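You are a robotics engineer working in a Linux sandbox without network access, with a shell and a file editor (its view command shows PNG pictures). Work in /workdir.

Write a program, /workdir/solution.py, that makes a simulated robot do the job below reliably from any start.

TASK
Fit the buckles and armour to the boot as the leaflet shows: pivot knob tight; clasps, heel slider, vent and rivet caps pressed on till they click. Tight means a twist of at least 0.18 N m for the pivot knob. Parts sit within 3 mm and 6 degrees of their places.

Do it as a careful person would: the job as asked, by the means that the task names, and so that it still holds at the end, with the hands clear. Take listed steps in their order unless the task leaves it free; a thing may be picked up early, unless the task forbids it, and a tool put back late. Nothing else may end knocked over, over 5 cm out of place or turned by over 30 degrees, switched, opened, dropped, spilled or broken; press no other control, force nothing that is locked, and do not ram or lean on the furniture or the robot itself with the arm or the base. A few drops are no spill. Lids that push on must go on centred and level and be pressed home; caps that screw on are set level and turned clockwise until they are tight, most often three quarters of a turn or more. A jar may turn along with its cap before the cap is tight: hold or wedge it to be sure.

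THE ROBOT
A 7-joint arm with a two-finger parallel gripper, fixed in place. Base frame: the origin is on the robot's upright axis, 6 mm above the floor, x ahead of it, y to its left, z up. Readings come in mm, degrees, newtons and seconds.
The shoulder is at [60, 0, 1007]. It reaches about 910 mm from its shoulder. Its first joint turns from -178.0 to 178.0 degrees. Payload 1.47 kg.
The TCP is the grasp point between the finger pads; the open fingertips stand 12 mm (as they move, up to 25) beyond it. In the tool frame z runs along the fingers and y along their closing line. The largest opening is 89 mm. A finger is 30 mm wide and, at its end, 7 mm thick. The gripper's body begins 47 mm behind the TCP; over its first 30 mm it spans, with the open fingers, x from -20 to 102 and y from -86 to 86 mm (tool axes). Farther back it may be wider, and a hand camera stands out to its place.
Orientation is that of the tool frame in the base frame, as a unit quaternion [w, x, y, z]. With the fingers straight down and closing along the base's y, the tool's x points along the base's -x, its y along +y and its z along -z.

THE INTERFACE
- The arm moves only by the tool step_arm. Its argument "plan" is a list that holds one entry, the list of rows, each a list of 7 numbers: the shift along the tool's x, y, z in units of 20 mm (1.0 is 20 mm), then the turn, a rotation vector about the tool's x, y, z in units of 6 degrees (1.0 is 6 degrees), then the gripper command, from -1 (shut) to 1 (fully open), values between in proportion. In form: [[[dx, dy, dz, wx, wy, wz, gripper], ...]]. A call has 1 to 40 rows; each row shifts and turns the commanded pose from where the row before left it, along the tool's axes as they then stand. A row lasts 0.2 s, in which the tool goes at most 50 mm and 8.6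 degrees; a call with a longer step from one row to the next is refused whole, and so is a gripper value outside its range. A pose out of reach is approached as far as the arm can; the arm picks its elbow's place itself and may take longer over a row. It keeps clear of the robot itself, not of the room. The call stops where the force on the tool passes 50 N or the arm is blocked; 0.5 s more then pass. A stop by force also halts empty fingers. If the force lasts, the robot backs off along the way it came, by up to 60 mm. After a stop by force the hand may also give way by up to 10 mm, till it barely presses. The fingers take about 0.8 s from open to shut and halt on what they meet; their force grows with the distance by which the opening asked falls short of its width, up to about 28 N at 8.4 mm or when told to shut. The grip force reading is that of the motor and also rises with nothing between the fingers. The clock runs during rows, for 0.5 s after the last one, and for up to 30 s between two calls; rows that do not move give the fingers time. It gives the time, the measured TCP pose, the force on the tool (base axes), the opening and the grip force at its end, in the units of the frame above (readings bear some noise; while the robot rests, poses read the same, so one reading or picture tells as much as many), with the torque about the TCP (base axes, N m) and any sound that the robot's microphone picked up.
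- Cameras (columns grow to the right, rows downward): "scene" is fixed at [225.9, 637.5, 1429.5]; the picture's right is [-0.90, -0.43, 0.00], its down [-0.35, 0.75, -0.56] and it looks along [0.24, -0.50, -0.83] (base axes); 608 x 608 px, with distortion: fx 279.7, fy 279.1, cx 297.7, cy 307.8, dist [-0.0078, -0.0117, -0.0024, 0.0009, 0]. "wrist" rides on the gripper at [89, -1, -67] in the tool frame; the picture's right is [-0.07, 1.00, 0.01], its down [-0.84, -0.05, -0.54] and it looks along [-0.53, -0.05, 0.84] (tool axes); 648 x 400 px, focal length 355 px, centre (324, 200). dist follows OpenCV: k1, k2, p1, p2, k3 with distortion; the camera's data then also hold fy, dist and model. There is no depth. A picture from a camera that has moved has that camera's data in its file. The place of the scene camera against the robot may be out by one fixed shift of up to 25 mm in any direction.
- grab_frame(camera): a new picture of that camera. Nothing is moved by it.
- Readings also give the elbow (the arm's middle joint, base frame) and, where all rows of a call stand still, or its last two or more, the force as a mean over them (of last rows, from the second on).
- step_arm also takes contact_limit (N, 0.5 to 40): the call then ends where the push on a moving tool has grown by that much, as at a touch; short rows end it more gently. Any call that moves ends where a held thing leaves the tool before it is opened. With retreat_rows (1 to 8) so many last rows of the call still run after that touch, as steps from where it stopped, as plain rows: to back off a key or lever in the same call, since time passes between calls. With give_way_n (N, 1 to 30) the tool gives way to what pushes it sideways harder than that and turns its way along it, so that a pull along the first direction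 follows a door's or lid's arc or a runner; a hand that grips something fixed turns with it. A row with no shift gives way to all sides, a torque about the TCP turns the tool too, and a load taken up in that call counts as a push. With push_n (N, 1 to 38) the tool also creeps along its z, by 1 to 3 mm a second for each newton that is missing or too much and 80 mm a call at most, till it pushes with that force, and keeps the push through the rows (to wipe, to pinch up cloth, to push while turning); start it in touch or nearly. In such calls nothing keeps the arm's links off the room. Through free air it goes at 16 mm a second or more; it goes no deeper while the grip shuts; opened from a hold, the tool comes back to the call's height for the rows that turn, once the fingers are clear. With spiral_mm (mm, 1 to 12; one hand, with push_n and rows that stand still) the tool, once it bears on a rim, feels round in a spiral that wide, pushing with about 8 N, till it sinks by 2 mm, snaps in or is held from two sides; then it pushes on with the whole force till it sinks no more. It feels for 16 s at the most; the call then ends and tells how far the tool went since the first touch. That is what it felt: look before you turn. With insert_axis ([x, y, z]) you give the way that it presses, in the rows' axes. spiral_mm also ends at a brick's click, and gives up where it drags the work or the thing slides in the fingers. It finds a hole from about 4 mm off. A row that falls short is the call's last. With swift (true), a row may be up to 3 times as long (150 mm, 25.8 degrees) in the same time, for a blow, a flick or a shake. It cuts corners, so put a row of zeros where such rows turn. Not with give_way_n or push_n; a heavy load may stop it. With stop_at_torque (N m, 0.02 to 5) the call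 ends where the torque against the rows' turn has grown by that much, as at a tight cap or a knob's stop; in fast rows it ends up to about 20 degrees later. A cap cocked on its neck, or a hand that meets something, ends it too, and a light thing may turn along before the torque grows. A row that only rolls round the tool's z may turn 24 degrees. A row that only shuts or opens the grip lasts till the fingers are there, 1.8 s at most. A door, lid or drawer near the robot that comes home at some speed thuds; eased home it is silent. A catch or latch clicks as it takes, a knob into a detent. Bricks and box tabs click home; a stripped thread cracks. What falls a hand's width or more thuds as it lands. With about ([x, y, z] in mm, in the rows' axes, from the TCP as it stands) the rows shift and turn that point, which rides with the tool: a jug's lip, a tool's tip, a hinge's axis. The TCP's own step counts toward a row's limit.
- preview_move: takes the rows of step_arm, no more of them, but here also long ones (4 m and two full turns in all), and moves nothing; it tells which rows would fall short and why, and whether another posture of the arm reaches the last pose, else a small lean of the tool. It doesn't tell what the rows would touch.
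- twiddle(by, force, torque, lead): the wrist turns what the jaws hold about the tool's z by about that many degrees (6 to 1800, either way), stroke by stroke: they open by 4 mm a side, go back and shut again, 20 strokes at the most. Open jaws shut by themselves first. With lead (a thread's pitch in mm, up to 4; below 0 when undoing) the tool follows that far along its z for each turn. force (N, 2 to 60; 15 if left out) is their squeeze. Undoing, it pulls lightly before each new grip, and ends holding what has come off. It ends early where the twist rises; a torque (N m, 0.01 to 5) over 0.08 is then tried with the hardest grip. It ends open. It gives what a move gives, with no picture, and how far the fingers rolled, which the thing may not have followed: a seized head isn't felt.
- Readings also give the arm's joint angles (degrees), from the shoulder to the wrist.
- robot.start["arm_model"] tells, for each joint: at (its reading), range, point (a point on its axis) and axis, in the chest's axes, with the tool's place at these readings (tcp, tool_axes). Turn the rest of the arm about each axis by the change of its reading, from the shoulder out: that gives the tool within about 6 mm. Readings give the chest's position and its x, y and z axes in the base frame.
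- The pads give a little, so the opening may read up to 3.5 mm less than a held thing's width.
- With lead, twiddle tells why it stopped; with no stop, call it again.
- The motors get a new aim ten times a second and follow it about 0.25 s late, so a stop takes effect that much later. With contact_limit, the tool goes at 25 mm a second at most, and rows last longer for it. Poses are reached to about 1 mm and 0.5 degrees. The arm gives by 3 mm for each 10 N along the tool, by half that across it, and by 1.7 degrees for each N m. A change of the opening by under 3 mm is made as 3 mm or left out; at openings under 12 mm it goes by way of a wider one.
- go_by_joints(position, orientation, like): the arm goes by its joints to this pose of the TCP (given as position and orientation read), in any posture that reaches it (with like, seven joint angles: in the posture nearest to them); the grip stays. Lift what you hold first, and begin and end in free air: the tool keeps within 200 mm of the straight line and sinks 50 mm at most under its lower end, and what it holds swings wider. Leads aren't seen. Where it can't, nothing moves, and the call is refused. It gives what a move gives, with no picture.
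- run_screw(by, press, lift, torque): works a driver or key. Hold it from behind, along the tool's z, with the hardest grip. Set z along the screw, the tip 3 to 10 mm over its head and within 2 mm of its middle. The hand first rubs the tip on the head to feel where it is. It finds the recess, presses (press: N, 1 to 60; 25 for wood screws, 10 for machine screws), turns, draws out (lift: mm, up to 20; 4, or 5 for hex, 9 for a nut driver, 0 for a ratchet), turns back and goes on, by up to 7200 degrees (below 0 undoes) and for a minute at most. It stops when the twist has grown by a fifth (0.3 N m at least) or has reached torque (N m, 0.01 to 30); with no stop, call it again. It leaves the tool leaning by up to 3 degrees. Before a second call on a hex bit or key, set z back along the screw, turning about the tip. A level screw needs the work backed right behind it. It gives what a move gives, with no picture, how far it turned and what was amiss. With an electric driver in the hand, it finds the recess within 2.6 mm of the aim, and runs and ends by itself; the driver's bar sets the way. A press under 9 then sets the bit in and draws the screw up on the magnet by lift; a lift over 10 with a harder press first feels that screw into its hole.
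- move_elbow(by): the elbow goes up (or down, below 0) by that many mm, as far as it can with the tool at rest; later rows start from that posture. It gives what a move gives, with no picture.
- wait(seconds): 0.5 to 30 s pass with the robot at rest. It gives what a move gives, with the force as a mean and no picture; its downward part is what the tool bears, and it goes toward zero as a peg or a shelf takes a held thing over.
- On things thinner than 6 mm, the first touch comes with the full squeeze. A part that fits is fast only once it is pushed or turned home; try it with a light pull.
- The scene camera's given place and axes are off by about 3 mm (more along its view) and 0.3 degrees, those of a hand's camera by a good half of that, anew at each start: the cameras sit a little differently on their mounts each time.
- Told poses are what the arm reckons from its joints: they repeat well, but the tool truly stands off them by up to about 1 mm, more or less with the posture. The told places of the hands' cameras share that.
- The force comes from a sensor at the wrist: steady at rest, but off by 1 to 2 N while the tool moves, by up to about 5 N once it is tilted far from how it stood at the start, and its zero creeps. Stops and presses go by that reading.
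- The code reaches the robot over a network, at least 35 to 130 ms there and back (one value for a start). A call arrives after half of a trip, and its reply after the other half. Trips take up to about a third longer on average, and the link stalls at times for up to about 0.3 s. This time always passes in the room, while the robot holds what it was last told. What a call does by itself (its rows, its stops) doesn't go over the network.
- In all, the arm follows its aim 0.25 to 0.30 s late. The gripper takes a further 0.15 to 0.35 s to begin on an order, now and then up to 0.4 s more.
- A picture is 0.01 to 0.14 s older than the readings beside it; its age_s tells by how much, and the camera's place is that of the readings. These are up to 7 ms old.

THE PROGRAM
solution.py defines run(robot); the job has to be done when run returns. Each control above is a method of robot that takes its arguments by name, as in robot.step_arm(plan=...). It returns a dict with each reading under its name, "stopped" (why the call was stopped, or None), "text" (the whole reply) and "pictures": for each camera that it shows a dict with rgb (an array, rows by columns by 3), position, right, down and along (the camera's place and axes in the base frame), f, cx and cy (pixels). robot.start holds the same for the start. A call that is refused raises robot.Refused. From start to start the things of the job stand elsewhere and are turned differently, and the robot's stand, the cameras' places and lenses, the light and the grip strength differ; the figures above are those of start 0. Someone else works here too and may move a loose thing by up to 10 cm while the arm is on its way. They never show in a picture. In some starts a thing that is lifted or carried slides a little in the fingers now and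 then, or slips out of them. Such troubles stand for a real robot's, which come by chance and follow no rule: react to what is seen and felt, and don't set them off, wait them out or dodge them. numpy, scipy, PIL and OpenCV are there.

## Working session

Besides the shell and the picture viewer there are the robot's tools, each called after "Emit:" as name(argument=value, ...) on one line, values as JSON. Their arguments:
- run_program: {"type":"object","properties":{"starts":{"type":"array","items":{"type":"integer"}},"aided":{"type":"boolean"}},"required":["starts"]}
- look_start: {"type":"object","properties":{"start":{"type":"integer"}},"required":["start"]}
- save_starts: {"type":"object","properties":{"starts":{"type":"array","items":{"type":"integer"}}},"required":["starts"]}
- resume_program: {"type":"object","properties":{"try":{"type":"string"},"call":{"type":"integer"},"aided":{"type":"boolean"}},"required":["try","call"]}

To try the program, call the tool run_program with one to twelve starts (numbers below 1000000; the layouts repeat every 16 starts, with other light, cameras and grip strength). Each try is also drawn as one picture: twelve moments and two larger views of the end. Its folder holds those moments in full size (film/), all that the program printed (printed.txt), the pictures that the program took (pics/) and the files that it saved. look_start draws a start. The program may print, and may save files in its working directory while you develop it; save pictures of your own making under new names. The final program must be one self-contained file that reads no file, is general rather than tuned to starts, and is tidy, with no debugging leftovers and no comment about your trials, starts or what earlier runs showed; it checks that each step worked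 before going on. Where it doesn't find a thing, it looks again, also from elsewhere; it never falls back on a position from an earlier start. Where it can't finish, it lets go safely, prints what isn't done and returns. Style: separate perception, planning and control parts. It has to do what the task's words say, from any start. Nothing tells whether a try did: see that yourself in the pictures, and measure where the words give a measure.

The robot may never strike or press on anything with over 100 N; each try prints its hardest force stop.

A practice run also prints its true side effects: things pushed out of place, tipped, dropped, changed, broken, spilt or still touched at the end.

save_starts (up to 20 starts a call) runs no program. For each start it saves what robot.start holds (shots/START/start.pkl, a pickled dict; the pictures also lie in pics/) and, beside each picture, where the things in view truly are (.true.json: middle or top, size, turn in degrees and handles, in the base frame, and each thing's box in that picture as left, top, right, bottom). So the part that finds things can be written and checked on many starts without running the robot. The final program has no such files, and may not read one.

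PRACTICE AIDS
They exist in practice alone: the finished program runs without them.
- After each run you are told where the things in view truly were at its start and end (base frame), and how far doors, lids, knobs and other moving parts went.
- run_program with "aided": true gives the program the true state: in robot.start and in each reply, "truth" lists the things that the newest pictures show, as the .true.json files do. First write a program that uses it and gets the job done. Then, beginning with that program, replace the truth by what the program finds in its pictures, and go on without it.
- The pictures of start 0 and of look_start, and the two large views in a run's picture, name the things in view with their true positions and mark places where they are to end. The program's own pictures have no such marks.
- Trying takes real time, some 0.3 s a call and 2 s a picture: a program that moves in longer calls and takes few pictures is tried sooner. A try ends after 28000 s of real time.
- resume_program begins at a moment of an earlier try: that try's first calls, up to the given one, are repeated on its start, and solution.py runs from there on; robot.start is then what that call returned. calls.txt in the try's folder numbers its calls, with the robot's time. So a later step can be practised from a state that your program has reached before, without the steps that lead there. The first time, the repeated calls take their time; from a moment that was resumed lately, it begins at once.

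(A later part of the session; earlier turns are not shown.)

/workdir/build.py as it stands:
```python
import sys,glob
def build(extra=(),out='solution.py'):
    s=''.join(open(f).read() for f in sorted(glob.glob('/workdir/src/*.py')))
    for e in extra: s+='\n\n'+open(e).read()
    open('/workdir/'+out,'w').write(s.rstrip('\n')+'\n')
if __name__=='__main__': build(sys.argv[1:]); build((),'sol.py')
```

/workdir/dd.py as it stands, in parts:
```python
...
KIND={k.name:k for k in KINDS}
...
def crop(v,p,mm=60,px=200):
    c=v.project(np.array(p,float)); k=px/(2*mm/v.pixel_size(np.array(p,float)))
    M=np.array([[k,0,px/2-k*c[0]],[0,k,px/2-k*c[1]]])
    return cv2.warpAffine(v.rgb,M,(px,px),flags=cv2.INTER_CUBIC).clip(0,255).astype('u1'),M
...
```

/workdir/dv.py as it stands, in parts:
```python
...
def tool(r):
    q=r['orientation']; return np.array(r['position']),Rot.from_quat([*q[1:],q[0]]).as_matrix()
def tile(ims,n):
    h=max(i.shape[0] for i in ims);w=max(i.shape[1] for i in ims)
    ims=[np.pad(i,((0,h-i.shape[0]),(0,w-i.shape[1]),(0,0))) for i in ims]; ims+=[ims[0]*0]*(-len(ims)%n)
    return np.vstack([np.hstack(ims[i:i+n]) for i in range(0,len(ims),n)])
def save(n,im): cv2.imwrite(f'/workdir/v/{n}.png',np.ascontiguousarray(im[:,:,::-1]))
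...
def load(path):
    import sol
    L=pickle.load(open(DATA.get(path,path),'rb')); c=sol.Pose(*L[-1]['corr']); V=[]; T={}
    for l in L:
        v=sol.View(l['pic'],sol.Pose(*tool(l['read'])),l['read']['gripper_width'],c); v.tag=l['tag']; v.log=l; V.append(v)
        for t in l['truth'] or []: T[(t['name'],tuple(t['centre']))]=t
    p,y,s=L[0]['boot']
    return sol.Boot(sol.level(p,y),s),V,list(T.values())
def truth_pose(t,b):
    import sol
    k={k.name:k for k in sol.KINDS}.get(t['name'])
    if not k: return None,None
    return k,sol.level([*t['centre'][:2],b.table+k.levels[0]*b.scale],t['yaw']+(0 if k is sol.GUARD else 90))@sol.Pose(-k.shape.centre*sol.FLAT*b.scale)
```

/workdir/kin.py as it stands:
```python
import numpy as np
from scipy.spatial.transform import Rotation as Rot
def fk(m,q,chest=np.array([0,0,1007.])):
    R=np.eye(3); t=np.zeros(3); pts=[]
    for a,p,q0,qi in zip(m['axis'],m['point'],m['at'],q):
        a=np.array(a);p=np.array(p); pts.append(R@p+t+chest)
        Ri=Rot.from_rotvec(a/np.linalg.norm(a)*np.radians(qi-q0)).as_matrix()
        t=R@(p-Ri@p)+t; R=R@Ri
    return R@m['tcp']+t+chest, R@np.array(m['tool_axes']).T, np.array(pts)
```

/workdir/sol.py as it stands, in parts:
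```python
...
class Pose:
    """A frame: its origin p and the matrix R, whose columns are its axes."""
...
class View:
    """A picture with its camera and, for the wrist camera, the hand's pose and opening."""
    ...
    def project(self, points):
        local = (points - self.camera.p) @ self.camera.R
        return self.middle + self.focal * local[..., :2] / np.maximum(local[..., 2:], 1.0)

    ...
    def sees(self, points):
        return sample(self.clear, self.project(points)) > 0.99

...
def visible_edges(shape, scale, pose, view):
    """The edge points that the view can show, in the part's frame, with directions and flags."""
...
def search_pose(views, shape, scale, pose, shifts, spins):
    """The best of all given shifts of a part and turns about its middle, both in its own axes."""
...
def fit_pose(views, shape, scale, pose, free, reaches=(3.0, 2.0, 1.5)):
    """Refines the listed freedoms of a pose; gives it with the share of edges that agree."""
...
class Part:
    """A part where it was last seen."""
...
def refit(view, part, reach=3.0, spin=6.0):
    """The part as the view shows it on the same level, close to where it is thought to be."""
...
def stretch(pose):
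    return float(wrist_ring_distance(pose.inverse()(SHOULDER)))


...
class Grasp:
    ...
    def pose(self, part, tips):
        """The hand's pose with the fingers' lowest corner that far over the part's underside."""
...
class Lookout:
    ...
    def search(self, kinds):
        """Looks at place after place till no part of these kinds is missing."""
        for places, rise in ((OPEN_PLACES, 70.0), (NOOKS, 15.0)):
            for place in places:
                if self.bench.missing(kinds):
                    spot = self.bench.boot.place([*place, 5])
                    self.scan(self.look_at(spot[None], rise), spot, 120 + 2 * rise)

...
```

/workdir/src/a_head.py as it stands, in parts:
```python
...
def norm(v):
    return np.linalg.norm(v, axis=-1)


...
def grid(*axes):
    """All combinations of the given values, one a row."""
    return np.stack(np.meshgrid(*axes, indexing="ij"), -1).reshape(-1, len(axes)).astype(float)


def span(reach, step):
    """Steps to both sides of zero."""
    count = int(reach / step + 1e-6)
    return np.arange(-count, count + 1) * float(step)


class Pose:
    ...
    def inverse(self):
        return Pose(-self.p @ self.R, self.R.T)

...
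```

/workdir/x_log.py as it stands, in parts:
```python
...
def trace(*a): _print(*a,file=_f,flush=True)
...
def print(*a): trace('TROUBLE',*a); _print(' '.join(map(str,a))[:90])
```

```bash
cd /workdir && sed -n '/^#530 /,/^#552 /p' runs/026_start4/trace.txt | cut -c1-330; echo; grep -h -B6 "left the tool" runs/02[036]_*/trace.txt | cut -c1-250 | grep -v pic | head -120
```

```text
#530 set_opening/follow 1  [443.6, -202.9, 904.2] F [-0.3, 0.3, 0.2] w 23.5 0.0 [-25, -3, -3, 131, 0, 51, -1] 
===== rivet cap
#531 go/follow 2  [443.6, -203.1, 949.7] F [-0.1, 0.3, 0.1] w 23.5 0.0 [-25, -6, -3, 127, 0, 59, -1] 
#532 go/follow 9  [650.1, -473.1, 947.3] F [-0.3, 0.5, -0.1] w 23.5 0.1 [-35, 43, -7, 67, 7, 46, -6] 
#533 pic 92
move fetch [t cap 0.96 t0 [361, 81, 6]] y330+0 t30 l0 a0 w15 c30 0s
#534 set_opening/follow 1  [650.2, -472.9, 946.6] F [-0.3, 0.4, -0.2] w 31.6 0.1 [-35, 43, -7, 67, 7, 46, -6] 
#535 go/follow 2  [679.5, -469.4, 946.8] F [-0.3, 0.0, -0.1] w 31.6 0.1 [-36, 45, -3, 67, 9, 39, -13] 
#536 go/follow 6  [678.9, -468.9, 815.6] F [-0.4, 0.3, -0.1] w 31.6 0.1 [-37, 54, -1, 72, 11, 24, -16] 
#537 pic 93
near 0.87 [-0.13 -0.23  0.  ] [t cap 0.87 t0 [361, 81, 6]]
#538 go/follow 1  [687.2, -474.2, 798.2] F [-0.3, 0.6, -0.4] w 31.6 0.0 [-37, 58, -1, 68, 10, 24, -16] 
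#539 go/follow 6 {'contact_limit': 4.0} [698.7, -480.2, 778.9] F [0.0, 0.0, 0.0] w 31.6 0.0 [-37, 64, -1, 61, 10, 26, -15] 
#540 feel/follow 8 {'contact_limit': 2.5} [698.5, -480.6, 776.3] F [-0.4, 0.4, 0.5] w 31.6 0.0 [-37, 64, -1, 61, 10, 25, -15] stopped in row 7: touch
#541 go/follow 1  [698.3, -480.4, 777.5] F [-0.2, 0.2, 0.0] w 31.6 0.1 [-37, 64, -1, 61, 10, 25, -15] 
#542 set_opening/follow 1  [698.3, -480.4, 777.5] F [-0.2, 0.3, -0.1] w 15.3 28.0 [-37, 64, -1, 61, 10, 25, -15] 
grip 0.09 28.0 tips 1.2
#543 go/follow 7  [679.1, -468.2, 948.1] F [-0.4, 0.1, 0.3] w 15.3 27.3 [-36, 44, -3, 68, 9, 39, -13] 
#544 go/follow 4  [556.6, -412.0, 947.5] F [-0.4, 0.0, -0.1] w 15.3 28.0 [-37, 18, -3, 110, 12, 23, -17] 
#545 go/follow 6  [557.3, -412.9, 826.7] F [-0.3, 0.0, 0.1] w 0.0 22.8 [-41, 30, 3, 113, 17, 7, -23] heard: thud | stopped in row 6: the held thing left the tool
TROUBLE rivet cap: it slipped out of the fingers
#546 go/follow 5  [537.3, -400.1, 947.0] F [-0.3, 0.5, -0.3] w 0.0 22.9 [-38, 14, -3, 115, 12, 22, -18] heard: thud, thud
#547 set_opening/follow 1  [537.8, -400.3, 947.6] F [-0.4, 0.3, -0.1] w 88.4 0.1 [-38, 14, -3, 115, 12, 22, -18] 
#548 go/follow 2  [488.1, -389.5, 987.4] F [-0.5, 0.2, -0.1] w 88.4 0.0 [-35, 5, -8, 117, 3, 34, -4] 
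#549 pic 94
#550 go/follow 3  [573.4, -358.6, 987.6] F [-0.3, 0.2, -0.1] w 88.4 0.1 [-31, 24, -5, 84, 2, 64, 4] 
#551 pic 95
#552 go/follow 11  [428.5, -333.4, 987.4] F [-0.1, 0.5, -0.2] w 88.4 0.1 [-22, -7, -11, 128, -40, 47, 82] 

#451 go/follow 6 {'contact_limit': 4.0} [565.5, 197.3, 773.7] F [-0.9, 1.5, -0.9] w 46.7 0.0 [12, 34, -8, 114, 76, 58, -141] 
#452 feel/follow 8 {'contact_limit': 2.5} [565.4, 196.9, 770.6] F [-0.6, 1.5, -0.5] w 46.7 0.3 [12, 34, -8, 114, 77, 58, -141] stopped in row 5: touch
touch True 0.582613856421176
#453 go/follow 1  [565.2, 195.8, 772.2] F [-0.9, 1.5, -1.0] w 46.4 0.1 [12, 34, -8, 114, 76, 59, -142] 
#454 set_opening/follow 1  [565.2, 195.8, 772.2] F [-0.9, 1.6, -0.9] w 30.0 28.3 [12, 34, -8, 114, 76, 59, -142] 
grip -0.05965677324286389 28.3
#455 go/follow 7  [563.7, 159.9, 946.3] F [-0.7, 1.6, -0.9] w 0.0 20.9 [10, 13, -12, 115, 61, 69, -123] heard: thud | stopped in row 7: the held thing left the tool
--
#474 go/follow 1  [570.8, 177.3, 773.9] F [-0.4, 1.0, -0.3] w 45.9 0.1 [18, 30, -5, 113, 38, 42, 67] 
#475 set_opening/follow 1  [570.7, 177.4, 774.0] F [-0.3, 1.0, -0.3] w 30.0 28.0 [18, 30, -5, 113, 38, 42, 67] 
grip -0.05965677324286389 28.0
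#476 go/follow 7  [572.7, 161.5, 946.1] F [-0.3, 1.0, -0.9] w 30.0 28.0 [18, 13, -9, 106, 27, 63, 79] 
#477 go/follow 1  [587.4, 127.0, 946.1] F [-0.3, 1.2, -0.4] w 30.0 27.4 [15, 15, -11, 104, 27, 64, 77] 
#478 go/follow 7  [586.7, 136.4, 792.5] F [-0.1, 1.2, -0.1] w 24.8 1.0 [14, 28, -7, 111, 36, 46, 67] 
#479 feel/follow 6 {'contact_limit': 3.0} [586.6, 136.5, 792.5] F [-0.2, 1.1, -0.3] w 0.0 22.5 [14, 28, -7, 111, 36, 46, 67] stopped in row 1: the held thing left the tool
--
#229 go/follow 1  [273.0, 587.1, 796.0] F [0.2, 0.1, 0.0] w 45.1 0.0 [75, 41, -6, 87, 5, 52, 18] 
#230 go/follow 6 {'contact_limit': 4.0} [273.0, 587.5, 773.9] F [0.2, 0.2, 0.2] w 45.1 0.1 [76, 44, -8, 87, 7, 50, 17] 
#231 feel/follow 9 {'contact_limit': 2.5} [273.0, 587.8, 769.3] F [0.3, 0.0, 0.7] w 45.1 0.0 [76, 44, -7, 87, 7, 49, 17] stopped in row 7: touch
#232 go/follow 1  [272.8, 588.2, 772.1] F [0.1, 0.0, 0.4] w 45.1 0.0 [76, 44, -7, 87, 7, 50, 17] 
#233 set_opening/follow 1  [272.7, 588.2, 772.2] F [0.2, -0.1, 0.1] w 27.2 27.9 [76, 44, -7, 87, 7, 50, 17] 
grip 0.22 27.9 tips 2.3
#234 go/follow 7  [273.0, 587.5, 958.7] F [0.0, 0.1, -0.2] w 0.0 22.3 [75, 32, -7, 74, 4, 74, 19] heard: thud | stopped in row 7: the held thing left the tool
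--
#715 go/follow 1  [727.3, 71.9, 792.7] F [0.2, 0.1, -0.3] w 69.7 0.1 [8, 52, -2, 69, 2, 59, 5] 
#716 go/follow 6 {'contact_limit': 4.0} [727.4, 70.9, 770.5] F [0.1, 0.0, -0.1] w 69.7 0.0 [8, 53, -2, 70, 2, 57, 5] 
#717 feel/follow 11 {'contact_limit': 2.5} [727.4, 71.7, 764.4] F [-0.3, 0.1, 0.7] w 70.0 0.1 [8, 54, -2, 70, 2, 56, 5] stopped in row 9: touch
#718 go/follow 1  [727.3, 71.7, 768.5] F [-0.2, 0.0, -0.3] w 69.7 0.0 [8, 53, -2, 71, 2, 56, 5] 
#719 set_opening/follow 1  [727.2, 71.6, 768.3] F [-0.1, -0.1, -0.1] w 52.1 5.4 [8, 53, -2, 71, 2, 56, 5] 
grip 0.52 5.4 tips 0.8
#720 go/follow 7  [726.2, 71.0, 960.0] F [-0.2, 0.0, -0.3] w 49.6 0.0 [8, 44, -2, 54, 2, 81, 5] heard: thud | stopped in row 7: the held thing left the tool
--
#969 go/follow 6 {'contact_limit': 4.0} [701.9, -117.7, 772.9] F [-0.2, -0.1, 0.3] w 47.3 0.1 [-14, 49, 5, 78, -5, 53, -41] 
#970 feel/follow 9 {'contact_limit': 2.5} [702.0, -117.6, 768.8] F [-0.4, 0.2, 0.4] w 47.3 0.0 [-14, 49, 5, 78, -5, 53, -41] stopped in row 6: touch
#971 go/follow 1  [702.7, -118.4, 772.1] F [-0.3, -0.1, 0.0] w 47.3 0.2 [-14, 49, 5, 78, -5, 54, -41] 
#972 set_opening/follow 1  [702.5, -118.4, 771.8] F [-0.1, -0.1, -0.1] w 29.1 27.9 [-14, 49, 5, 78, -5, 54, -41] 
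grip -0.16 27.9 tips 2.0
#973 go/follow 7  [702.7, -117.4, 960.1] F [-0.2, -0.1, 0.0] w 29.1 28.3 [-14, 40, 6, 62, -4, 79, -41] 
#974 go/follow 8  [484.3, 76.5, 959.0] F [-0.4, 0.0, 0.1] w 0.0 22.4 [-4, -7, 14, 126, 2, 61, -31] heard: thud | stopped in row 8: the held thing left the tool
--
#313 go/follow 1  [300.1, 404.3, 766.6] F [0.7, 0.7, -0.1] w 33.1 0.0 [13, 27, 52, 146, -134, 52, 146] 
#314 set_opening/follow 1  [300.2, 404.3, 766.7] F [0.6, 0.7, 0.1] w 17.3 27.5 [13, 27, 52, 146, -134, 52, 146] 
grip 0.45 27.5 tips 1.4
#315 go/follow 7  [269.4, 383.8, 940.2] F [0.3, 0.4, -0.3] w 17.3 27.9 [11, -31, 49, 154, -82, 2, 113] 
#316 go/follow 16  [188.6, 379.4, 940.0] F [0.4, 0.6, -1.2] w 17.3 27.8 [32, 16, 68, 122, -53, 95, 145] 
#317 come_down/travel 0  [189.5, 379.1, 940.8] F [0.3, 0.1, -0.7] w 17.3 27.3 [90, 6, 6, 124, -45, 85, 137] 
#318 go/follow 6  [189.6, 378.5, 793.7] F [0.5, 0.6, -0.1] w 0.0 22.3 [89, 24, 5, 126, -50, 71, 152] stopped in row 6: the held thing left the tool
--
#520 go/follow 1  [279.7, 323.5, 787.1] F [-0.5, 0.0, 0.4] w 66.1 0.1 [47, 5, 9, 145, -2, 30, -48] 
#521 go/follow 6 {'contact_limit': 4.0} [280.4, 323.7, 764.5] F [-0.7, -0.1, 0.3] w 66.1 0.1 [47, 9, 8, 145, -3, 25, -47] 
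#522 feel/follow 11 {'contact_limit': 2.5} [280.0, 323.5, 758.2] F [-0.6, -0.3, 0.7] w 66.1 0.1 [47, 10, 8, 145, -4, 24, -47] stopped in row 8: touch
#523 go/follow 1  [279.9, 323.5, 762.4] F [-0.7, -0.5, 0.2] w 66.1 0.1 [47, 10, 8, 145, -3, 25, -47] 
#524 set_opening/follow 1  [280.0, 323.6, 762.4] F [-0.6, -0.4, 0.2] w 47.2 4.1 [47, 10, 8, 145, -3, 25, -47] 
grip -0.54 4.1 tips 1.2
#525 go/follow 7  [279.2, 323.6, 911.6] F [-0.6, -0.2, -0.5] w 46.8 2.5 [46, -11, 10, 138, 2, 53, -51] stopped in row 7: the held thing left the tool
--
#599 go/follow 1  [506.2, 322.2, 911.9] F [-0.9, -0.3, 0.0] w 63.5 0.0 [35, 18, 1, 103, 0, 59, 51] 
#600 go/follow 6 {'contact_limit': 4.0} [505.6, 322.4, 888.2] F [-0.7, -0.3, -0.2] w 63.5 0.0 [35, 20, 1, 105, 0, 56, 51] 
#601 feel/follow 10 {'contact_limit': 2.5} [505.5, 322.3, 878.8] F [-0.9, -0.3, 0.1] w 63.5 0.0 [35, 20, 1, 106, 0, 54, 51] 
#602 go/follow 1  [505.3, 322.5, 886.7] F [-1.2, -0.1, -0.1] w 63.5 0.0 [35, 20, 1, 105, 0, 55, 51] 
#603 set_opening/follow 1  [505.2, 322.6, 886.6] F [-0.8, 0.4, 0.0] w 47.2 4.7 [35, 20, 1, 105, 0, 55, 51] 
grip -0.54 4.7 tips 0.8
#604 go/follow 3  [506.2, 321.8, 937.2] F [-0.8, -0.1, 0.2] w 45.5 0.0 [35, 17, 1, 101, 0, 62, 51] stopped in row 3: the held thing left the tool
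--
hover 0.68 [ 0.07 -0.   23.8 ] -0.67 T [ 0.6 -0.4 -1.9] tilt 0
drift [-0.03  0.32] 12
#668 go/follow 2  [505.4, 323.1, 914.9] F [-1.1, -0.1, -0.4] w 48.1 7.5 [34, 18, 2, 103, -1, 60, 58] 
#669 feel/follow 36 {'contact_limit': 3.0} [504.8, 323.0, 899.3] F [-1.2, -0.4, -0.1] w 48.1 8.0 [34, 19, 2, 104, -1, 57, 58] stopped in row 18: touch
gap [  0.31  -0.15 -15.03]
#670 set_on/push 3 {'push_n': 10.0, 'spiral_mm': 3} [504.8, 325.6, 884.4] F [-2.3, -1.0, 1.7] w 48.8 9.2 [34, 21, 2, 104, -2, 56, 59] the tool went since the first touch: [-0.2, 2.2, -0.1] | stopped in row 3: the held thing left the tool
TROUBLE ankle pad: it slipped out of the fingers
#671 go/follow 3  [505.2, 327.0, 940.3] F [-1.0, -0.7, -0.5] w 47.5 5.3 [34, 18, 3, 99, -2, 64, 59] 
#672 go/follow 6  [280.8, 322.7, 939.0] F [-0.6, -0.1, 0.1] w 46.8 3.5 [43, -14, 12, 136, 3, 57, 55] stopped in row 6: the held thing left the tool
--
hover 0.74 [-0.52  0.   24.  ] 1.34 T [ 1.2 -0.1 -0.9] tilt 1
drift [0.1  0.15] 13
#702 go/follow 2  [505.8, 322.2, 917.6] F [-0.7, -0.7, -0.1] w 48.1 8.5 [33, 18, 4, 103, -1, 59, 58] 
#703 feel/follow 37 {'contact_limit': 3.0} [504.3, 323.0, 902.5] F [-1.4, 0.2, -1.0] w 48.1 8.6 [33, 18, 4, 104, -1, 57, 58] stopped in row 17: touch
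gap [ -0.87   0.21 -16.69]
#704 set_on/push 3 {'push_n': 10.0, 'spiral_mm': 3} [506.0, 325.2, 884.2] F [-2.1, -0.1, 0.7] w 48.1 6.5 [33, 20, 4, 104, -2, 56, 57] the tool went since the first touch: [1.6, 2.3, -0.5] | stopped in row 3: the held thing left the tool
TROUBLE ankle pad: it slipped out of the fingers
TROUBLE Stopped, as the ankle pad would not go on. Not fitted: ankle pad, ankle guard, pivot knob, air vent, heel slider, toe slider, rivet cap, rivet cap.
#705 go/follow 3  [506.5, 325.5, 928.9] F [-0.5, -0.1, 0.0] w 46.8 1.9 [33, 18, 4, 100, -2, 62, 56] stopped in row 3: the held thing left the tool
--
#318 feel/follow 8 {'contact_limit': 2.5} [388.4, 196.2, 770.4] F [-0.1, 0.0, 0.4] w 36.0 0.1 [143, -18, -116, 146, -33, 31, -154] stopped in row 5: touch
#319 go/follow 1  [388.3, 195.8, 778.5] F [-0.1, -0.1, -0.1] w 36.0 0.0 [139, -16, -112, 146, -31, 31, -157] 
#320 set_opening/follow 1  [388.6, 195.7, 778.5] F [-0.1, 0.2, 0.2] w 18.5 28.3 [138, -17, -112, 146, -30, 32, -157] 
grip 0.3 28.3 tips 7.8
#321 go/follow 7  [388.1, 194.9, 963.0] F [-0.4, -0.1, -0.5] w 18.5 27.5 [96, -33, -57, 133, -29, 69, -155] 
#322 line_up/travel 0 {'by': 300} [388.4, 195.6, 962.6] F [-0.2, 0.1, 0.0] w 18.5 28.1 [74, -22, -40, 134, -15, 64, -166] out of reach, approached as far as the arm can: row 1
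#323 go/follow 23  [418.9, 237.1, 963.0] F [-0.5, 0.1, 0.0] w 0.0 21.6 [70, -9, -35, 125, -6, 62, -125] heard: thud | stopped in row 7: the held thing left the tool
--
#142 go/follow 6 {'contact_limit': 4.0} [209.8, 652.8, 764.8] F [-0.5, -0.1, -0.6] w 42.5 0.0 [79, 54, -3, 70, 3, 56, 60] 
#143 feel/follow 9 {'contact_limit': 2.5} [210.7, 653.1, 762.6] F [-0.1, -0.3, 0.6] w 42.5 0.0 [79, 54, -3, 70, 3, 56, 60] stopped in row 7: touch
#144 go/follow 1  [210.5, 652.2, 764.4] F [0.0, -0.1, -0.3] w 42.5 0.1 [79, 53, -3, 71, 3, 56, 61] 
#145 set_opening/follow 1  [210.4, 652.2, 764.3] F [-0.2, 0.2, -0.1] w 25.2 28.4 [79, 53, -3, 71, 3, 56, 61] 
grip 0.19 28.4 tips 1.8
#146 go/follow 7  [210.7, 651.7, 939.0] F [-0.1, -0.2, -1.1] w 25.2 27.9 [78, 44, -3, 57, 2, 78, 61] 
#147 go/follow 6  [287.7, 576.7, 940.3] F [-0.1, -0.2, 0.1] w 0.0 21.8 [70, 31, -2, 79, 1, 70, 41] heard: thud | stopped in row 3: the held thing left the tool
--
#540 feel/follow 8 {'contact_limit': 2.5} [698.5, -480.6, 776.3] F [-0.4, 0.4, 0.5] w 31.6 0.0 [-37, 64, -1, 61, 10, 25, -15] stopped in row 7: touch
#541 go/follow 1  [698.3, -480.4, 777.5] F [-0.2, 0.2, 0.0] w 31.6 0.1 [-37, 64, -1, 61, 10, 25, -15] 
#542 set_opening/follow 1  [698.3, -480.4, 777.5] F [-0.2, 0.3, -0.1] w 15.3 28.0 [-37, 64, -1, 61, 10, 25, -15] 
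grip 0.09 28.0 tips 1.2
#543 go/follow 7  [679.1, -468.2, 948.1] F [-0.4, 0.1, 0.3] w 15.3 27.3 [-36, 44, -3, 68, 9, 39, -13] 
#544 go/follow 4  [556.6, -412.0, 947.5] F [-0.4, 0.0, -0.1] w 15.3 28.0 [-37, 18, -3, 110, 12, 23, -17] 
#545 go/follow 6  [557.3, -412.9, 826.7] F [-0.3, 0.0, 0.1] w 0.0 22.8 [-41, 30, 3, 113, 17, 7, -23] heard: thud | stopped in row 6: the held thing left the tool
```

```bash
cd /workdir && grep -H "^near" runs/02[036]_*/trace.txt | python3 -c "
import sys,re
n=0
for l in sys.stdin:
    m=re.search(r'near ([\d.]+) \[([^\]]*)\]',l); v=[float(x) for x in m.group(2).split()]; n+=1
    if (v[0]**2+v[1]**2)**.5>2.0 or float(m.group(1))<0.4: print(l.strip()[5:150])
print(n)"; grep -H "meet the robot" runs/*/trace.txt | cut -d: -f1 | uniq -c; python3 - <<'E'
import json,glob,collections
c=collections.Counter()
for f in glob.glob('/workdir/shots/*/pics/*scene*.true.json'):
    d=json.load(open(f)); d=d if isinstance(d,list) else d.get('things',d)
    for t in d: c[t['name']]+=1
print(c)
E
```

```text
      1 runs/021_start14/trace.txt
      1 runs/023_start11/trace.txt
     11 runs/026_start3/trace.txt
Counter({'ratchet strap': 66, 'buckle frame': 66, 'buckle clasp': 66, 'ankle pad': 22, 'ankle guard': 22, 'toe slider': 22, 'pivot knob': 22, 'heel slider': 22, 'air vent': 22, 'rivet cap': 20, 'strap rest': 2})Traceback (most recent call last):
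  File "<string>", line 5, in <module>
    m=re.search(r'near ([\d.]+) \[([^\]]*)\]',l); v=[float(x) for x in m.group(2).split()]; n+=1
                                                                       ^^^^^^^
AttributeError: 'NoneType' object has no attribute 'group'
```

```bash
cd /workdir && cat > t30.py <<'E'
import re,glob,pickle,numpy as np
from sol import *
from kin import fk
m=pickle.load(open('shots/5/start.pkl','rb'))['arm_model']
print({k:np.round(v,1).tolist() for k,v in m.items()} if isinstance(m,dict) else m)
R=[]
for f in sorted(glob.glob('runs/0[12]*/trace.txt')):
    for l in open(f):
        g=re.search(r'\[(-?\d+(?:, -?\d+){6})\]',l)
        if l[0]=='#' and g:
            q=[int(x) for x in g.group(1).split(',')]
            if q[3]>148:
                p,Rm,pts=fk(m,q); P=Pose(p,Rm); R.append((stretch(P),f[5:-10],l.split()[0],q,p.round(),pts[3].round(),'meet' in l))
R.sort(key=lambda r:r[0]); seen=set()
for r in R:
    key=(r[1],int(r[2][1:])//15,r[-1])
    if key in seen: continue
    seen.add(key); print('%.0f'%r[0],*r[1:])
    if len(seen)>28: break
E
python3 build.py >/dev/null; python3 t30.py
```

```text
Traceback (most recent call last):
  File "/workdir/t30.py", line 5, in <module>
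    print({k:np.round(v,1).tolist() for k,v in m.items()} if isinstance(m,dict) else m)
             ~~~~~~~~^^^^^
numpy._core._exceptions._UFuncOutputCastingError: Cannot cast ufunc 'multiply' output from dtype('float64') to dtype('bool') with casting rule 'same_kind'
```

```bash
cd /workdir && grep -H "^near" runs/02[036]_*/trace.txt | python3 -c "
import sys,re
n=0
for l in sys.stdin:
    m=re.search(r'near ([\d.]+) .*?\[([^\]]*)\]',l)
    if not m: continue
    v=[float(x) for x in m.group(2).split()]; n+=1
    if (v[0]**2+v[1]**2)**.5>2.0 or float(m.group(1))<0.4: print(l.strip()[5:150])
print(n)"; sed -i '/^print({k/d' t30.py; python3 t30.py; grep -h "meet the robot" runs/021_start14/trace.txt runs/023_start11/trace.txt | cut -c1-300
```

```text
020_start10/trace.txt:near 0.5948774782761754 True [-0.55 -2.04  0.  ] 1.0
020_start5/trace.txt:near 0.5239088757341742 True [0.55 1.95 0.  ] 1.0
020_start6/trace.txt:near 0.6402999222650672 True [-1.34  2.13  0.  ] 1.0
020_start6/trace.txt:near 0.591681787843359 True [-0.72 -2.29  0.  ] 1.0
020_start6/trace.txt:near 0.36138860461563926 True [ 1.03 -0.37  0.  ] 1.0
020_start6/trace.txt:near 0.6274749233949304 True [2.11 0.84 0.  ] 1.0
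020_start7/trace.txt:near 0.4738966925166632 True [2.3  0.53 0.  ] 1.0
020_start7/trace.txt:near 0.5794880189311796 True [ 1.08 -2.04  0.  ] 1.0
020_start9/trace.txt:near 0.011094062388704567 False [-0.04 -4.18  0.  ] 1.0
020_start9/trace.txt:near 0.5566541529948588 True [ 2.09 -1.16  0.  ] 1.0
023_start0/trace.txt:near 0.62 [ 1.55 -1.43  0.  ] [clasp 0.62 t0 [246, 10, 8] T d0.7 t0]
023_start11/trace.txt:near 0.25 [0.58 0.24 0.01] [frame 0.25 t89 [-417, -64, 30] A T d1.0 t90]
023_start11/trace.txt:near 0.05 [ 6.41 -2.87  0.  ] [clasp 0.05 t0 [-17, -158, 8]]
023_start11/trace.txt:near 0.66 [ 0.16 -2.67  0.  ] [clasp 0.66 t0 [-280, -161, 8] T d0.7 t0]
023_start13/trace.txt:near 0.72 [ 1.76 -1.98  0.  ] [clasp 0.72 t0 [-231, -190, 8] T d1.9 t0]
023_start13/trace.txt:near 0.33 [-0.08  0.33 -0.02] [e pad 0.33 t3 [0, 0, 128] A T d1.4 t0]
023_start13/trace.txt:near 0.34 [-0.11 -0.31  0.02] [e pad 0.34 t3 [0, -1, 128] A T d1.3 t0]
023_start14/trace.txt:near 0.02 [-3.06 -3.08  0.  ] [frame 0.02 t0 [-353, -109, 5]]
023_start14/trace.txt:near 0.68 [ 1.31 -1.98  0.  ] [clasp 0.68 t0 [-239, -83, 8] T d1.1 t0]
023_start15/trace.txt:near 0.8 [ 1.6  -1.84  0.  ] [clasp 0.80 t0 [-239, -133, 8] T d0.5 t0]
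026_start2/trace.txt:near 0.6 [-4.37  0.43  0.  ] [clasp 0.60 t0 [-241, -135, 8] T d3.8 t0]
026_start2/trace.txt:near 0.71 [-2.33 -2.56  0.  ] [clasp 0.71 t0 [-94, -74, 8] T d1.4 t0]
026_start2/trace.txt:near 0.74 [4.84 0.49 0.  ] [clasp 0.74 t0 [-148, -184, 8] T d1.1 t0]
026_start27/trace.txt:near 0.16 [-1.04 -1.93  0.  ] [frame 0.16 t0 [-430, -20, 5]]
026_start27/trace.txt:near 0.6 [-5.21 -1.29  0.  ] [clasp 0.60 t0 [-234, -98, 8] T d5.0 t0]
026_start28/trace.txt:near 0.7 [-0.01 -2.27  0.  ] [clasp 0.70 t0 [-447, -26, 8] T d2.4 t0]
026_start28/trace.txt:near 0.64 [-2.85  2.18  0.  ] [clasp 0.64 t0 [159, 47, 8] T d2.3 t0]
026_start3/trace.txt:near 0.02 [ 2.34 -1.54  0.  ] [frame 0.02 t0 [-373, -33, 6]]
026_start4/trace.txt:near 0.63 [-3.63 -2.15  0.  ] [clasp 0.63 t0 [-532, -122, 8] T d1.5 t0]
437
143 020_start8 #219 [103, -53, -48, 176, 45, -22, -77] [283. 308. 948.] [ 146. -199. 1211.] False
144 020_start8 #227 [101, -52, -48, 176, 43, -20, -75] [286. 306. 945.] [ 138. -198. 1215.] False
194 020_start9 #222 [14, 0, -10, 152, 133, 13, -147] [451.  14. 801.] [ 112.    4. 1300.] False
195 026_start2 #198 [52, -10, 2, 167, 34, -31, -16] [394. 276. 924.] [  59.    2. 1305.] False
196 013_start2 #307 [18, -13, 38, 167, 33, -28, -7] [390. 281. 929.] [  26.   23. 1302.] False
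197 013_start2 #297 [14, -12, 46, 165, 45, -28, -13] [391. 277. 926.] [  26.   31. 1301.] False
200 026_start3 #197 [-11, -28, 87, 167, 26, -24, 24] [300. 354. 894.] [ -63.   77. 1267.] True
201 021_start14 #361 [101, -69, 12, 168, 6, 64, 21] [-15. 229. 966.] [  98. -253. 1160.] True
201 021_start14 #362 [101, -69, 12, 168, 6, 64, 21] [-15. 229. 966.] [  98. -253. 1160.] False
202 018_start2 #297 [46, -33, 27, 164, -52, 20, 91] [224. 343. 926.] [ -41.  -70. 1278.] False
203 020_start9 #229 [4, -29, 2, 164, 51, 12, -60] [453.  20. 930.] [ -36.   -5. 1289.] False
205 020_start6 #228 [16, -37, 43, 162, -63, 26, 113] [344. 263. 946.] [ -90.   -6. 1264.] False
207 020_start6 #218 [7, -43, 51, 163, -53, 19, 106] [348. 264. 948.] [-119.   19. 1244.] False
211 026_start2 #261 [60, -14, 3, 161, 55, -17, -39] [357. 317. 926.] [  48.  -16. 1304.] False
211 013_start2 #263 [39, -18, 6, 166, -6, -14, 7] [362. 315. 934.] [  25.  -21. 1302.] False
211 018_start2 #282 [38, -18, 9, 166, -4, -13, 6] [355. 319. 930.] [  23.  -19. 1302.] False
211 013_start2 #254 [41, -18, 6, 166, -2, -14, 4] [358. 319. 935.] [  26.  -23. 1302.] False
212 018_start16 #309 [174, -19, -105, 164, 33, -22, -46] [224. 356. 784.] [ 173.   39. 1280.] False
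212 020_start8 #264 [7, 1, 49, 156, -99, 37, 146] [337. 261. 797.] [  94.   44. 1299.] False
212 026_start27 #358 [67, -7, -2, 158, -78, 18, 110] [221. 338. 816.] [  68.   14. 1304.] False
212 023_start15 #450 [2, -26, 41, 165, -23, -9, 43] [374. 292. 926.] [ -34.   31. 1288.] False
214 023_start15 #441 [17, -20, 18, 154, -90, 0, 98] [375. 295. 932.] [   4.   -0. 1299.] False
216 020_start5 #287 [23, -26, 44, 159, 63, -2, -35] [330. 336. 955.] [ -41.   -3. 1287.] False
218 026_start3 #195 [1, -36, 58, 164, -21, -12, 55] [310. 364. 947.] [ -90.   42. 1260.] False
218 026_start3 #194 [5, -31, 68, 163, 32, -12, 13] [310. 364. 947.] [ -78.   37. 1268.] False
218 020_start5 #279 [24, -26, 43, 160, 55, -2, -28] [325. 340. 954.] [ -40.   -5. 1287.] False
219 026_start4 #267 [11, -29, -27, 158, 70, 24, -107] [468. -51. 952.] [ -35.  -43. 1286.] False
222 020_start5 #243 [24, -20, 37, 164, -4, -19, 18] [293. 393. 958.] [  -8.    4. 1297.] False
222 020_start5 #235 [25, -20, 38, 164, 3, -20, 13] [295. 393. 964.] [  -9.    3. 1297.] False
#361 go/follow 35  [-19.4, 229.2, 971.7] F [0.7, -0.4, 0.2] w 88.8 0.2 [101, -69, 12, 168, 6, 64, 21] out of reach, approached as far as the arm can: row 21 (row 21: the arm would meet the robot's body; short by 18.0 mm and 4.0 degrees)
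#598 go/follow 30  [214.2, 238.7, 1000.0] F [0.4, 0.8, 0.2] w 88.5 0.1 [41, -46, 52, 154, -27, 70, 104] out of reach, approached as far as the arm can: row 30 (row 30: the arm would meet the robot's body; short by 7.0 mm and 5.0 degrees)
```

```bash
cd /workdir && cat dd.py vw.py; sed -n '/^def fit_pose/,/^class Part/p' src/c3_parts.py; cat src/c1_view.py
```

```text
from dv import *
import sol
from sol import *
KIND={k.name:k for k in KINDS}
def cases():
    out=[]
    for f in sorted(glob.glob('runs/021_*/drops.pkl')):
        b,V,T=load(f.replace('drops','log'))
        for name,i0,i1,t,spot in pickle.load(open(f,'rb')): out.append(dict(id=len(out),b=b,kind=KIND[name],far=V[i0:i0+3],near=V[i0+3:i1],t=t,spot=spot,V=V,i0=i0))
    return out
def crop(v,p,mm=60,px=200):
    c=v.project(np.array(p,float)); k=px/(2*mm/v.pixel_size(np.array(p,float)))
    M=np.array([[k,0,px/2-k*c[0]],[0,k,px/2-k*c[1]]])
    return cv2.warpAffine(v.rgb,M,(px,px),flags=cv2.INTER_CUBIC).clip(0,255).astype('u1'),M
if __name__=='__main__':
    ims=[]
    for c in cases():
        im,_=crop(c['near'][0],c['t']['centre'],max(28,c['kind'].shape.size[0]*.6),180); cv2.putText(im,'%d t%d'%(c['id'],c['t']['tilt']),(2,14),0,.5,(0,255,0)); ims.append(im)
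    save('a',tile(ims,8))
def case(i):
    c=pickle.load(open('/workdir/v/case%d.pkl'%i,'rb')); c['kind']=KIND[c['kind']]
    for k in ('far','near'):
        V=[]
        for l,corr in c[k]: v=View(l['pic'],Pose(*tool(l['read'])),l['read']['gripper_width'],corr); v.log=l; V.append(v)
        c[k]=V
    return c
import sys
from dv import *
ims=[]
for a in sys.argv[1:]:
    if '_' in a: L=pickle.load(open(f'runs/{a.replace("_","_start")}/log.pkl','rb')); r=a; continue
    im=L[int(a)]['pic']['rgb'].astype('u1').copy(); cv2.putText(im,r+' '+a,(4,16),0,.6,(0,255,0)); ims.append(im)
save('a',tile(ims,min(len(ims),2) if len(ims)<5 else 3))
def fit_pose(views, shape, scale, pose, free, reaches=(3.0, 2.0, 1.5)):
    """Refines the listed freedoms of a pose; gives it with the share of edges that agree."""
    def misses(x):
        move = np.zeros(6)
        move[free] = x
        moved = pose @ small_move(move)
        return moved, np.concatenate([((view.project(moved(points)) - found) * normals).sum(1)
                                      for view, (points, found, normals, _, _) in zip(views, matches)])

    for reach in reaches:
        matches = [match_edges(view, shape, scale, pose, reach) for view in views]
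        weight = np.concatenate([match[3] for match in matches])
        if len(weight) < 8:
            return pose, 0.0
        x = np.zeros(len(free))
        miss = misses(x)[1]
        jacobian = np.column_stack([(misses(0.1 * e)[1] - miss) / 0.1 for e in np.eye(len(free))])
        for soft in (reach, reach / 2, reach / 4, reach / 4):
            trust = weight / (1 + ((miss + jacobian @ x) / soft) ** 2)
            normal = jacobian.T @ (jacobian * trust[:, None]) + 0.01 * np.eye(len(free))
            x = -np.linalg.solve(normal, jacobian.T @ (trust * miss))
        pose, miss = misses(x)
    agreement = weight * np.exp(-(miss / 1.2) ** 2)
    mark = np.concatenate([match[4] for match in matches])
    shares = [agreement[group].mean() for group in (mark, ~mark) if group.sum() > 3]
    return pose, float(np.prod(shares) ** (1 / len(shares)))


@dataclass(eq=False)
class Part:
# ======================================================================================
# Perception: pictures
# ======================================================================================


def sample(image, pixels):
    """The image's values at any array of pixel places, zero outside it."""
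    flat = np.clip(pixels.reshape(-1, 2), -100, 4000).astype(np.float32)
    count = len(flat)
    rows = np.pad(flat, ((0, 512 - count % 512), (0, 0))).reshape(-1, 512, 2)
    values = cv2.remap(image, rows, None, cv2.INTER_LINEAR)
    values = values.reshape((-1,) + image.shape[2:])[:count]
    return values.reshape(pixels.shape[:-1] + image.shape[2:])


def blur(image, sigma):
    return cv2.GaussianBlur(image, (0, 0), sigma)


def slopes(image):
    return (cv2.Scharr(image, cv2.CV_32F, 1, 0, scale=1 / 32),
            cv2.Scharr(image, cv2.CV_32F, 0, 1, scale=1 / 32))


def peaks(score, apart, least, most):
    """Rows and columns of the highest local maxima."""
    top = cv2.dilate(score, np.ones((2 * apart + 1,) * 2, np.uint8))
    rows, columns = np.nonzero((score >= top) & (score > least))
    order = np.argsort(-score[rows, columns])[:most]
    return rows[order], columns[order]


def told_camera(picture):
    axes = np.column_stack([picture["right"], picture["down"], picture["along"]])
    return Pose(picture["position"], Rotation.from_matrix(axes).as_matrix())


class View:
    """A picture with its camera and, for the wrist camera, the hand's pose and opening."""

    def __init__(self, picture, tool=None, opening=None, correction=Pose()):
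        self.picture = picture
        self.rgb = np.asarray(picture["rgb"], np.float32)
        self.focal = float(picture["f"])
        self.middle = np.array([picture["cx"], picture["cy"]], float)
        self.told = told_camera(picture)
        self.camera = self.told @ correction
        self.tool, self.opening = tool, opening
        self._gradients = {}

    @cached_property
    def halved(self):
        """The view with pixels twice as large, for things close by."""
        rgb = cv2.resize(self.rgb, None, fx=0.5, fy=0.5, interpolation=cv2.INTER_AREA)
        cx, cy = (self.middle - 0.5) / 2
        picture = dict(self.picture, rgb=rgb, f=self.focal / 2, cx=cx, cy=cy)
        return View(picture, self.tool, self.opening, self.told.inverse() @ self.camera)

    def project(self, points):
        local = (points - self.camera.p) @ self.camera.R
        return self.middle + self.focal * local[..., :2] / np.maximum(local[..., 2:], 1.0)

    def rays(self, pixels):
        return at_height((pixels - self.middle) / self.focal, 1.0) @ self.camera.R.T

    def on_plane(self, pixels, z):
        rays = self.rays(pixels)
        return self.camera.p + rays * (z - self.camera.p[2]) / np.minimum(rays[..., 2:], -0.05)

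    def pixel_size(self, point):
        return float((point - self.camera.p) @ self.camera.R[:, 2]) / self.focal

    @cached_property
    def tone(self):
        """Logarithmic colours, in which a contrast is the same in light and in shade."""
        return np.log(self.rgb + 20.0)

    def gradient(self, sigma):
        """The colours' slopes against the brightness around."""
        if sigma not in self._gradients:
            around = blur(self.rgb, 3.0) + 20.0
            self._gradients[sigma] = [slope / around for slope in slopes(blur(self.rgb, sigma))]
        return self._gradients[sigma]

    @cached_property
    def clear(self):
        """One where the picture shows the room, zero at its rim and on the fingers."""
        mask = np.zeros(self.rgb.shape[:2], np.float32)
        mask[3:-3, 3:-3] = 1.0
        if self.tool is not None:
            for corners in finger_outlines(self.opening):
                hull = cv2.convexHull(self.project(self.tool(corners)).astype(np.float32))
                cv2.fillConvexPoly(mask, np.round(hull).astype(np.int32), 0.0)
        return mask

    def sees(self, points):
        return sample(self.clear, self.project(points)) > 0.99

    def plan(self, z, centre=None, reach=420.0, step=1.0):
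        """The picture as seen from straight above on a level plane: places, tones, validity."""
        rows, columns = self.rgb.shape[:2]
        if centre is None:
            centre = self.on_plane(self.middle, z)
        corners = self.on_plane(grid([0, columns], [0, rows]), z)
        low = np.maximum(corners.min(0), centre - reach)
        high = np.maximum(np.minimum(corners.max(0), centre + reach), low + 8 * step)
        xs, ys = (np.arange(low[i], high[i], step) for i in (0, 1))
        places = at_height(np.stack(np.meshgrid(xs, ys), -1), z)
        pixels = self.project(places)
        smooth = blur(self.tone, np.clip(0.4 * step / max(self.pixel_size(centre), 0.1), 0.3, 3))
        return places, sample(smooth, pixels), sample(self.clear, pixels) > 0.99
```

```bash
cd /workdir && cat dv.py; cat > t31.py <<'E'
from dd import *
import sys
# collect crops of clasp / vent views with truth
out=[]
for f in sorted(glob.glob('runs/02[036]_*/log.pkl')):
    try: b,V,T=load(f)
    except Exception as e: print(f,e); continue
    for n,v in enumerate(V):
        tag=v.log['tag']
        if not ('approach' in tag or 'confirm' in tag or 'take' in tag or 'near' in tag): continue
        for t in v.log['truth'] or []:
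            if t['name'] not in('buckle clasp','air vent') or t['tilt']>3: continue
            k,P=truth_pose(t,b); p=Part(k,P,b.scale)
            if P.p[2]>b.table+20 or v.sees(p.corners).mean()<0.6: continue
            near=v.tool.p[2]<b.table+100
            if near and norm(v.tool.p-p.centre)>85: continue
            if not near and norm(v.project(p.centre)-[324,140])>130: continue
            out.append(dict(run=f[5:-8],n=n,near=near,kind=k.name,P=(P.p,P.R),scale=b.scale,pic=v.log['pic'],tool=(v.tool.p,v.tool.R),op=v.opening,corr=((v.told.inverse()@v.camera).p,(v.told.inverse()@v.camera).R),boot=(b.pose.p,b.pose.yaw)))
print(len(out),sum(o['near'] for o in out))
pickle.dump(out,open('v/clasps.pkl','wb'))
E
python3 t31.py; ls -la v/clasps.pkl
```

```text
import numpy as np, cv2, pickle
from scipy.spatial.transform import Rotation as Rot
np.set_printoptions(precision=2,suppress=True,linewidth=170)
def proj(c,P):
    P=np.asarray(P,float)-c['position']; z=P@c['along']
    return np.stack([c['cx']+c['f']*(P@c['right'])/z,c['cy']+c['f']*(P@c['down'])/z],-1)
def ray(c,u,v): return c['along']+c['right']*(u-c['cx'])/c['f']+c['down']*(v-c['cy'])/c['f']
def onz(c,u,v,z):
    d=ray(c,u,v); return c['position']+d*(z-c['position'][2])/d[2]
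def tool(r):
    q=r['orientation']; return np.array(r['position']),Rot.from_quat([*q[1:],q[0]]).as_matrix()
def tile(ims,n):
    h=max(i.shape[0] for i in ims);w=max(i.shape[1] for i in ims)
    ims=[np.pad(i,((0,h-i.shape[0]),(0,w-i.shape[1]),(0,0))) for i in ims]; ims+=[ims[0]*0]*(-len(ims)%n)
    return np.vstack([np.hstack(ims[i:i+n]) for i in range(0,len(ims),n)])
def save(n,im): cv2.imwrite(f'/workdir/v/{n}.png',np.ascontiguousarray(im[:,:,::-1]))
import glob,json
DATA={int(p.split('start')[1].split('/')[0]):p for p in sorted(glob.glob('/workdir/runs/00[567]_start*/log.pkl'))}
def load(path):
    import sol
    L=pickle.load(open(DATA.get(path,path),'rb')); c=sol.Pose(*L[-1]['corr']); V=[]; T={}
    for l in L:
        v=sol.View(l['pic'],sol.Pose(*tool(l['read'])),l['read']['gripper_width'],c); v.tag=l['tag']; v.log=l; V.append(v)
        for t in l['truth'] or []: T[(t['name'],tuple(t['centre']))]=t
    p,y,s=L[0]['boot']
    return sol.Boot(sol.level(p,y),s),V,list(T.values())
def truth_pose(t,b):
    import sol
    k={k.name:k for k in sol.KINDS}.get(t['name'])
    if not k: return None,None
    return k,sol.level([*t['centre'][:2],b.table+k.levels[0]*b.scale],t['yaw']+(0 if k is sol.GUARD else 90))@sol.Pose(-k.shape.centre*sol.FLAT*b.scale)
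126 121
-rw-r--r-- 1 agent agent 95763349 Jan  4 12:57 v/clasps.pkl
```

```bash
cd /workdir && python3 - <<'E'
import pickle,collections
print(collections.Counter(l['tag'] for l in pickle.load(open('runs/026_start2/log.pkl','rb'))))
print(collections.Counter(l['tag'] for l in pickle.load(open('runs/020_start5/log.pkl','rb'))))
E
sed -i 's/norm(v.project(p.centre)-\[324,140\])>130/norm(v.project(p.centre)-[324,140])>150/; s/near=v.tool.p\[2\]<b.table+100/near=bool(v.tool.p[2]<b.table+100)/' t31.py; python3 - <<'E'
import pickle,collections
o=pickle.load(open('/workdir/v/clasps.pkl','rb')); print(collections.Counter((x['run'],x['near']) for x in o))
E
```

```text
Counter({'look_at/_l': 27, 'approach/_l': 22, 'line_up/_l': 17, 'measure_boot/_l': 10, 'is_seated/_l': 10, 'measure_leaflet/_l': 3, 'sight_boot/_l': 2, '__init__/_l': 1})
Counter({'look_at/_l': 31, 'approach/_l': 25, 'line_up/_l': 17, 'is_seated/_l': 17, 'measure_boot/_l': 10, 'measure_leaflet/_l': 3, 'sight_boot/_l': 2, '__init__/_l': 1})
Counter({('026_start27', np.True_): 9, ('020_start10', np.True_): 8, ('020_start5', np.True_): 8, ('023_start15', np.True_): 8, ('026_start2', np.True_): 8, ('020_start6', np.True_): 7, ('020_start9', np.True_): 7, ('023_start11', np.True_): 7, ('023_start14', np.True_): 7, ('026_start1', np.True_): 7, ('026_start29', np.True_): 7, ('020_start7', np.True_): 6, ('020_start8', np.True_): 6, ('026_start4', np.True_): 6, ('023_start0', np.True_): 5, ('023_start12', np.True_): 5, ('023_start13', np.True_): 5, ('026_start28', np.True_): 5, ('023_start11', np.False_): 3, ('023_start13', np.False_): 2})
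```

```bash
cd /workdir && sed -i "s/if not ('approach' in tag or 'confirm' in tag or 'take' in tag or 'near' in tag): continue/if not ('approach' in tag or 'look_at' in tag) or n>130: continue/; s/>150: continue/>80: continue/" t31.py && python3 t31.py && cat > t32.py <<'E'
from dd import *
import sys
O=pickle.load(open('v/clasps.pkl','rb'))
def get(o):
    v=View(o['pic'],Pose(*o['tool']),o['op'],Pose(*o['corr'])); return v,Part(KIND[o['kind']],Pose(*o['P']),o['scale'])
if __name__=='__main__':
    ims=[]; n=0
    for i,o in enumerate(O):
        v,p=get(o); r=refit(v,p); d=p.pose.inverse()(r.pose.p)
        if abs(d[0])>3 and r.score>0.3:
            n+=1; S=[]
            for k in (-5,0,5):
                q=p.pose@Pose([k,0,0]); q=search_pose([v],p.kind.shape,p.scale,q,grid(span(2.1,.7),span(2.1,.7),[0]),[(0,0,0)]); S.append(fit_pose([v],p.kind.shape,p.scale,q,[0,1,5])[1])
            print(i,o['run'],o['n'],o['near'],o['kind'],d,round(r.score,2),np.array(S))
            im,M=crop(v,p.centre,36,300)
            for P,c in ((p.pose,(0,255,0)),(r.pose,(255,0,0))):
                pts,_,mk=visible_edges(p.kind.shape,p.scale,P,v)
                for u in v.project(P(pts[~mk])): cv2.circle(im,tuple(np.round(M@[*u,1]).astype(int)),1,c,-1)
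            cv2.putText(im,str(i),(2,14),0,.5,(0,255,0)); ims.append(im)
    print(n,len(O)); ims and save('a',tile(ims[:16],4))
E
python3 t32.py
```

```text
305 119
1 020_start10 18 False buckle clasp [4.41 1.3  0.  ] 0.56 [0.63 0.48 0.56]
19 020_start5 18 False buckle clasp [ 5.78 -0.38  0.  ] 0.66 [0.69 0.75 0.66]
37 020_start6 47 False buckle clasp [ 5.73 -1.13  0.  ] 0.65 [0.67 0.71 0.65]
44 020_start6 58 True buckle clasp [-5.04  1.11  0.  ] 0.63 [0.63 0.62 0.61]
59 020_start7 54 True buckle clasp [-3.13 -0.34  0.  ] 0.6 [0.6  0.61 0.55]
118 023_start11 124 True buckle clasp [-4.1   1.87  0.  ] 0.5 [0.5  0.54 0.5 ]
151 023_start14 18 False buckle clasp [ 4.24 -1.09  0.  ] 0.66 [0.65 0.69 0.66]
172 023_start15 46 True buckle clasp [-4.71 -0.44  0.  ] 0.71 [0.71 0.8  0.64]
188 026_start1 18 False buckle clasp [ 4.2 -1.4  0. ] 0.63 [0.63 0.69 0.63]
203 026_start2 18 False buckle clasp [5.8  1.58 0.  ] 0.53 [0.55 0.59 0.58]
209 026_start2 46 True buckle clasp [-3.62  1.23  0.  ] 0.6 [0.6  0.59 0.58]
211 026_start2 47 False buckle clasp [ 3.93 -1.    0.  ] 0.61 [0.54 0.62 0.58]
218 026_start2 55 False buckle clasp [ 5.4  -0.99  0.  ] 0.62 [0.47 0.68 0.62]
226 026_start27 53 True buckle clasp [-4.96 -0.24  0.  ] 0.6 [0.54 0.57 0.49]
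247 026_start28 18 False buckle clasp [ 4.85 -1.1   0.  ] 0.64 [0.6  0.69 0.64]
258 026_start29 18 False buckle clasp [ 4.36 -0.91  0.  ] 0.43 [0.54 0.54 0.3 ]
259 026_start29 18 False buckle clasp [ 4.27 -1.05  0.  ] 0.57 [0.55 0.37 0.57]
260 026_start29 39 False buckle clasp [-6.04 -0.4   0.  ] 0.53 [0.53 0.58 0.53]
262 026_start29 59 False buckle clasp [ 4.44 -0.78  0.  ] 0.62 [0.6  0.63 0.37]
264 026_start29 61 False buckle clasp [-5.69 -0.56  0.  ] 0.64 [0.64 0.73 0.67]
266 026_start29 64 False buckle clasp [ 4.4  -0.76  0.  ] 0.62 [0.62 0.62 0.57]
270 026_start29 69 False buckle clasp [-5.74 -0.65  0.  ] 0.66 [0.66 0.71 0.65]
278 026_start3 48 False buckle clasp [5.41 1.09 0.  ] 0.59 [0.45 0.61 0.59]
286 026_start4 53 False buckle clasp [-5.63  0.85  0.  ] 0.37 [0.39 0.46 0.41]
24 305
```

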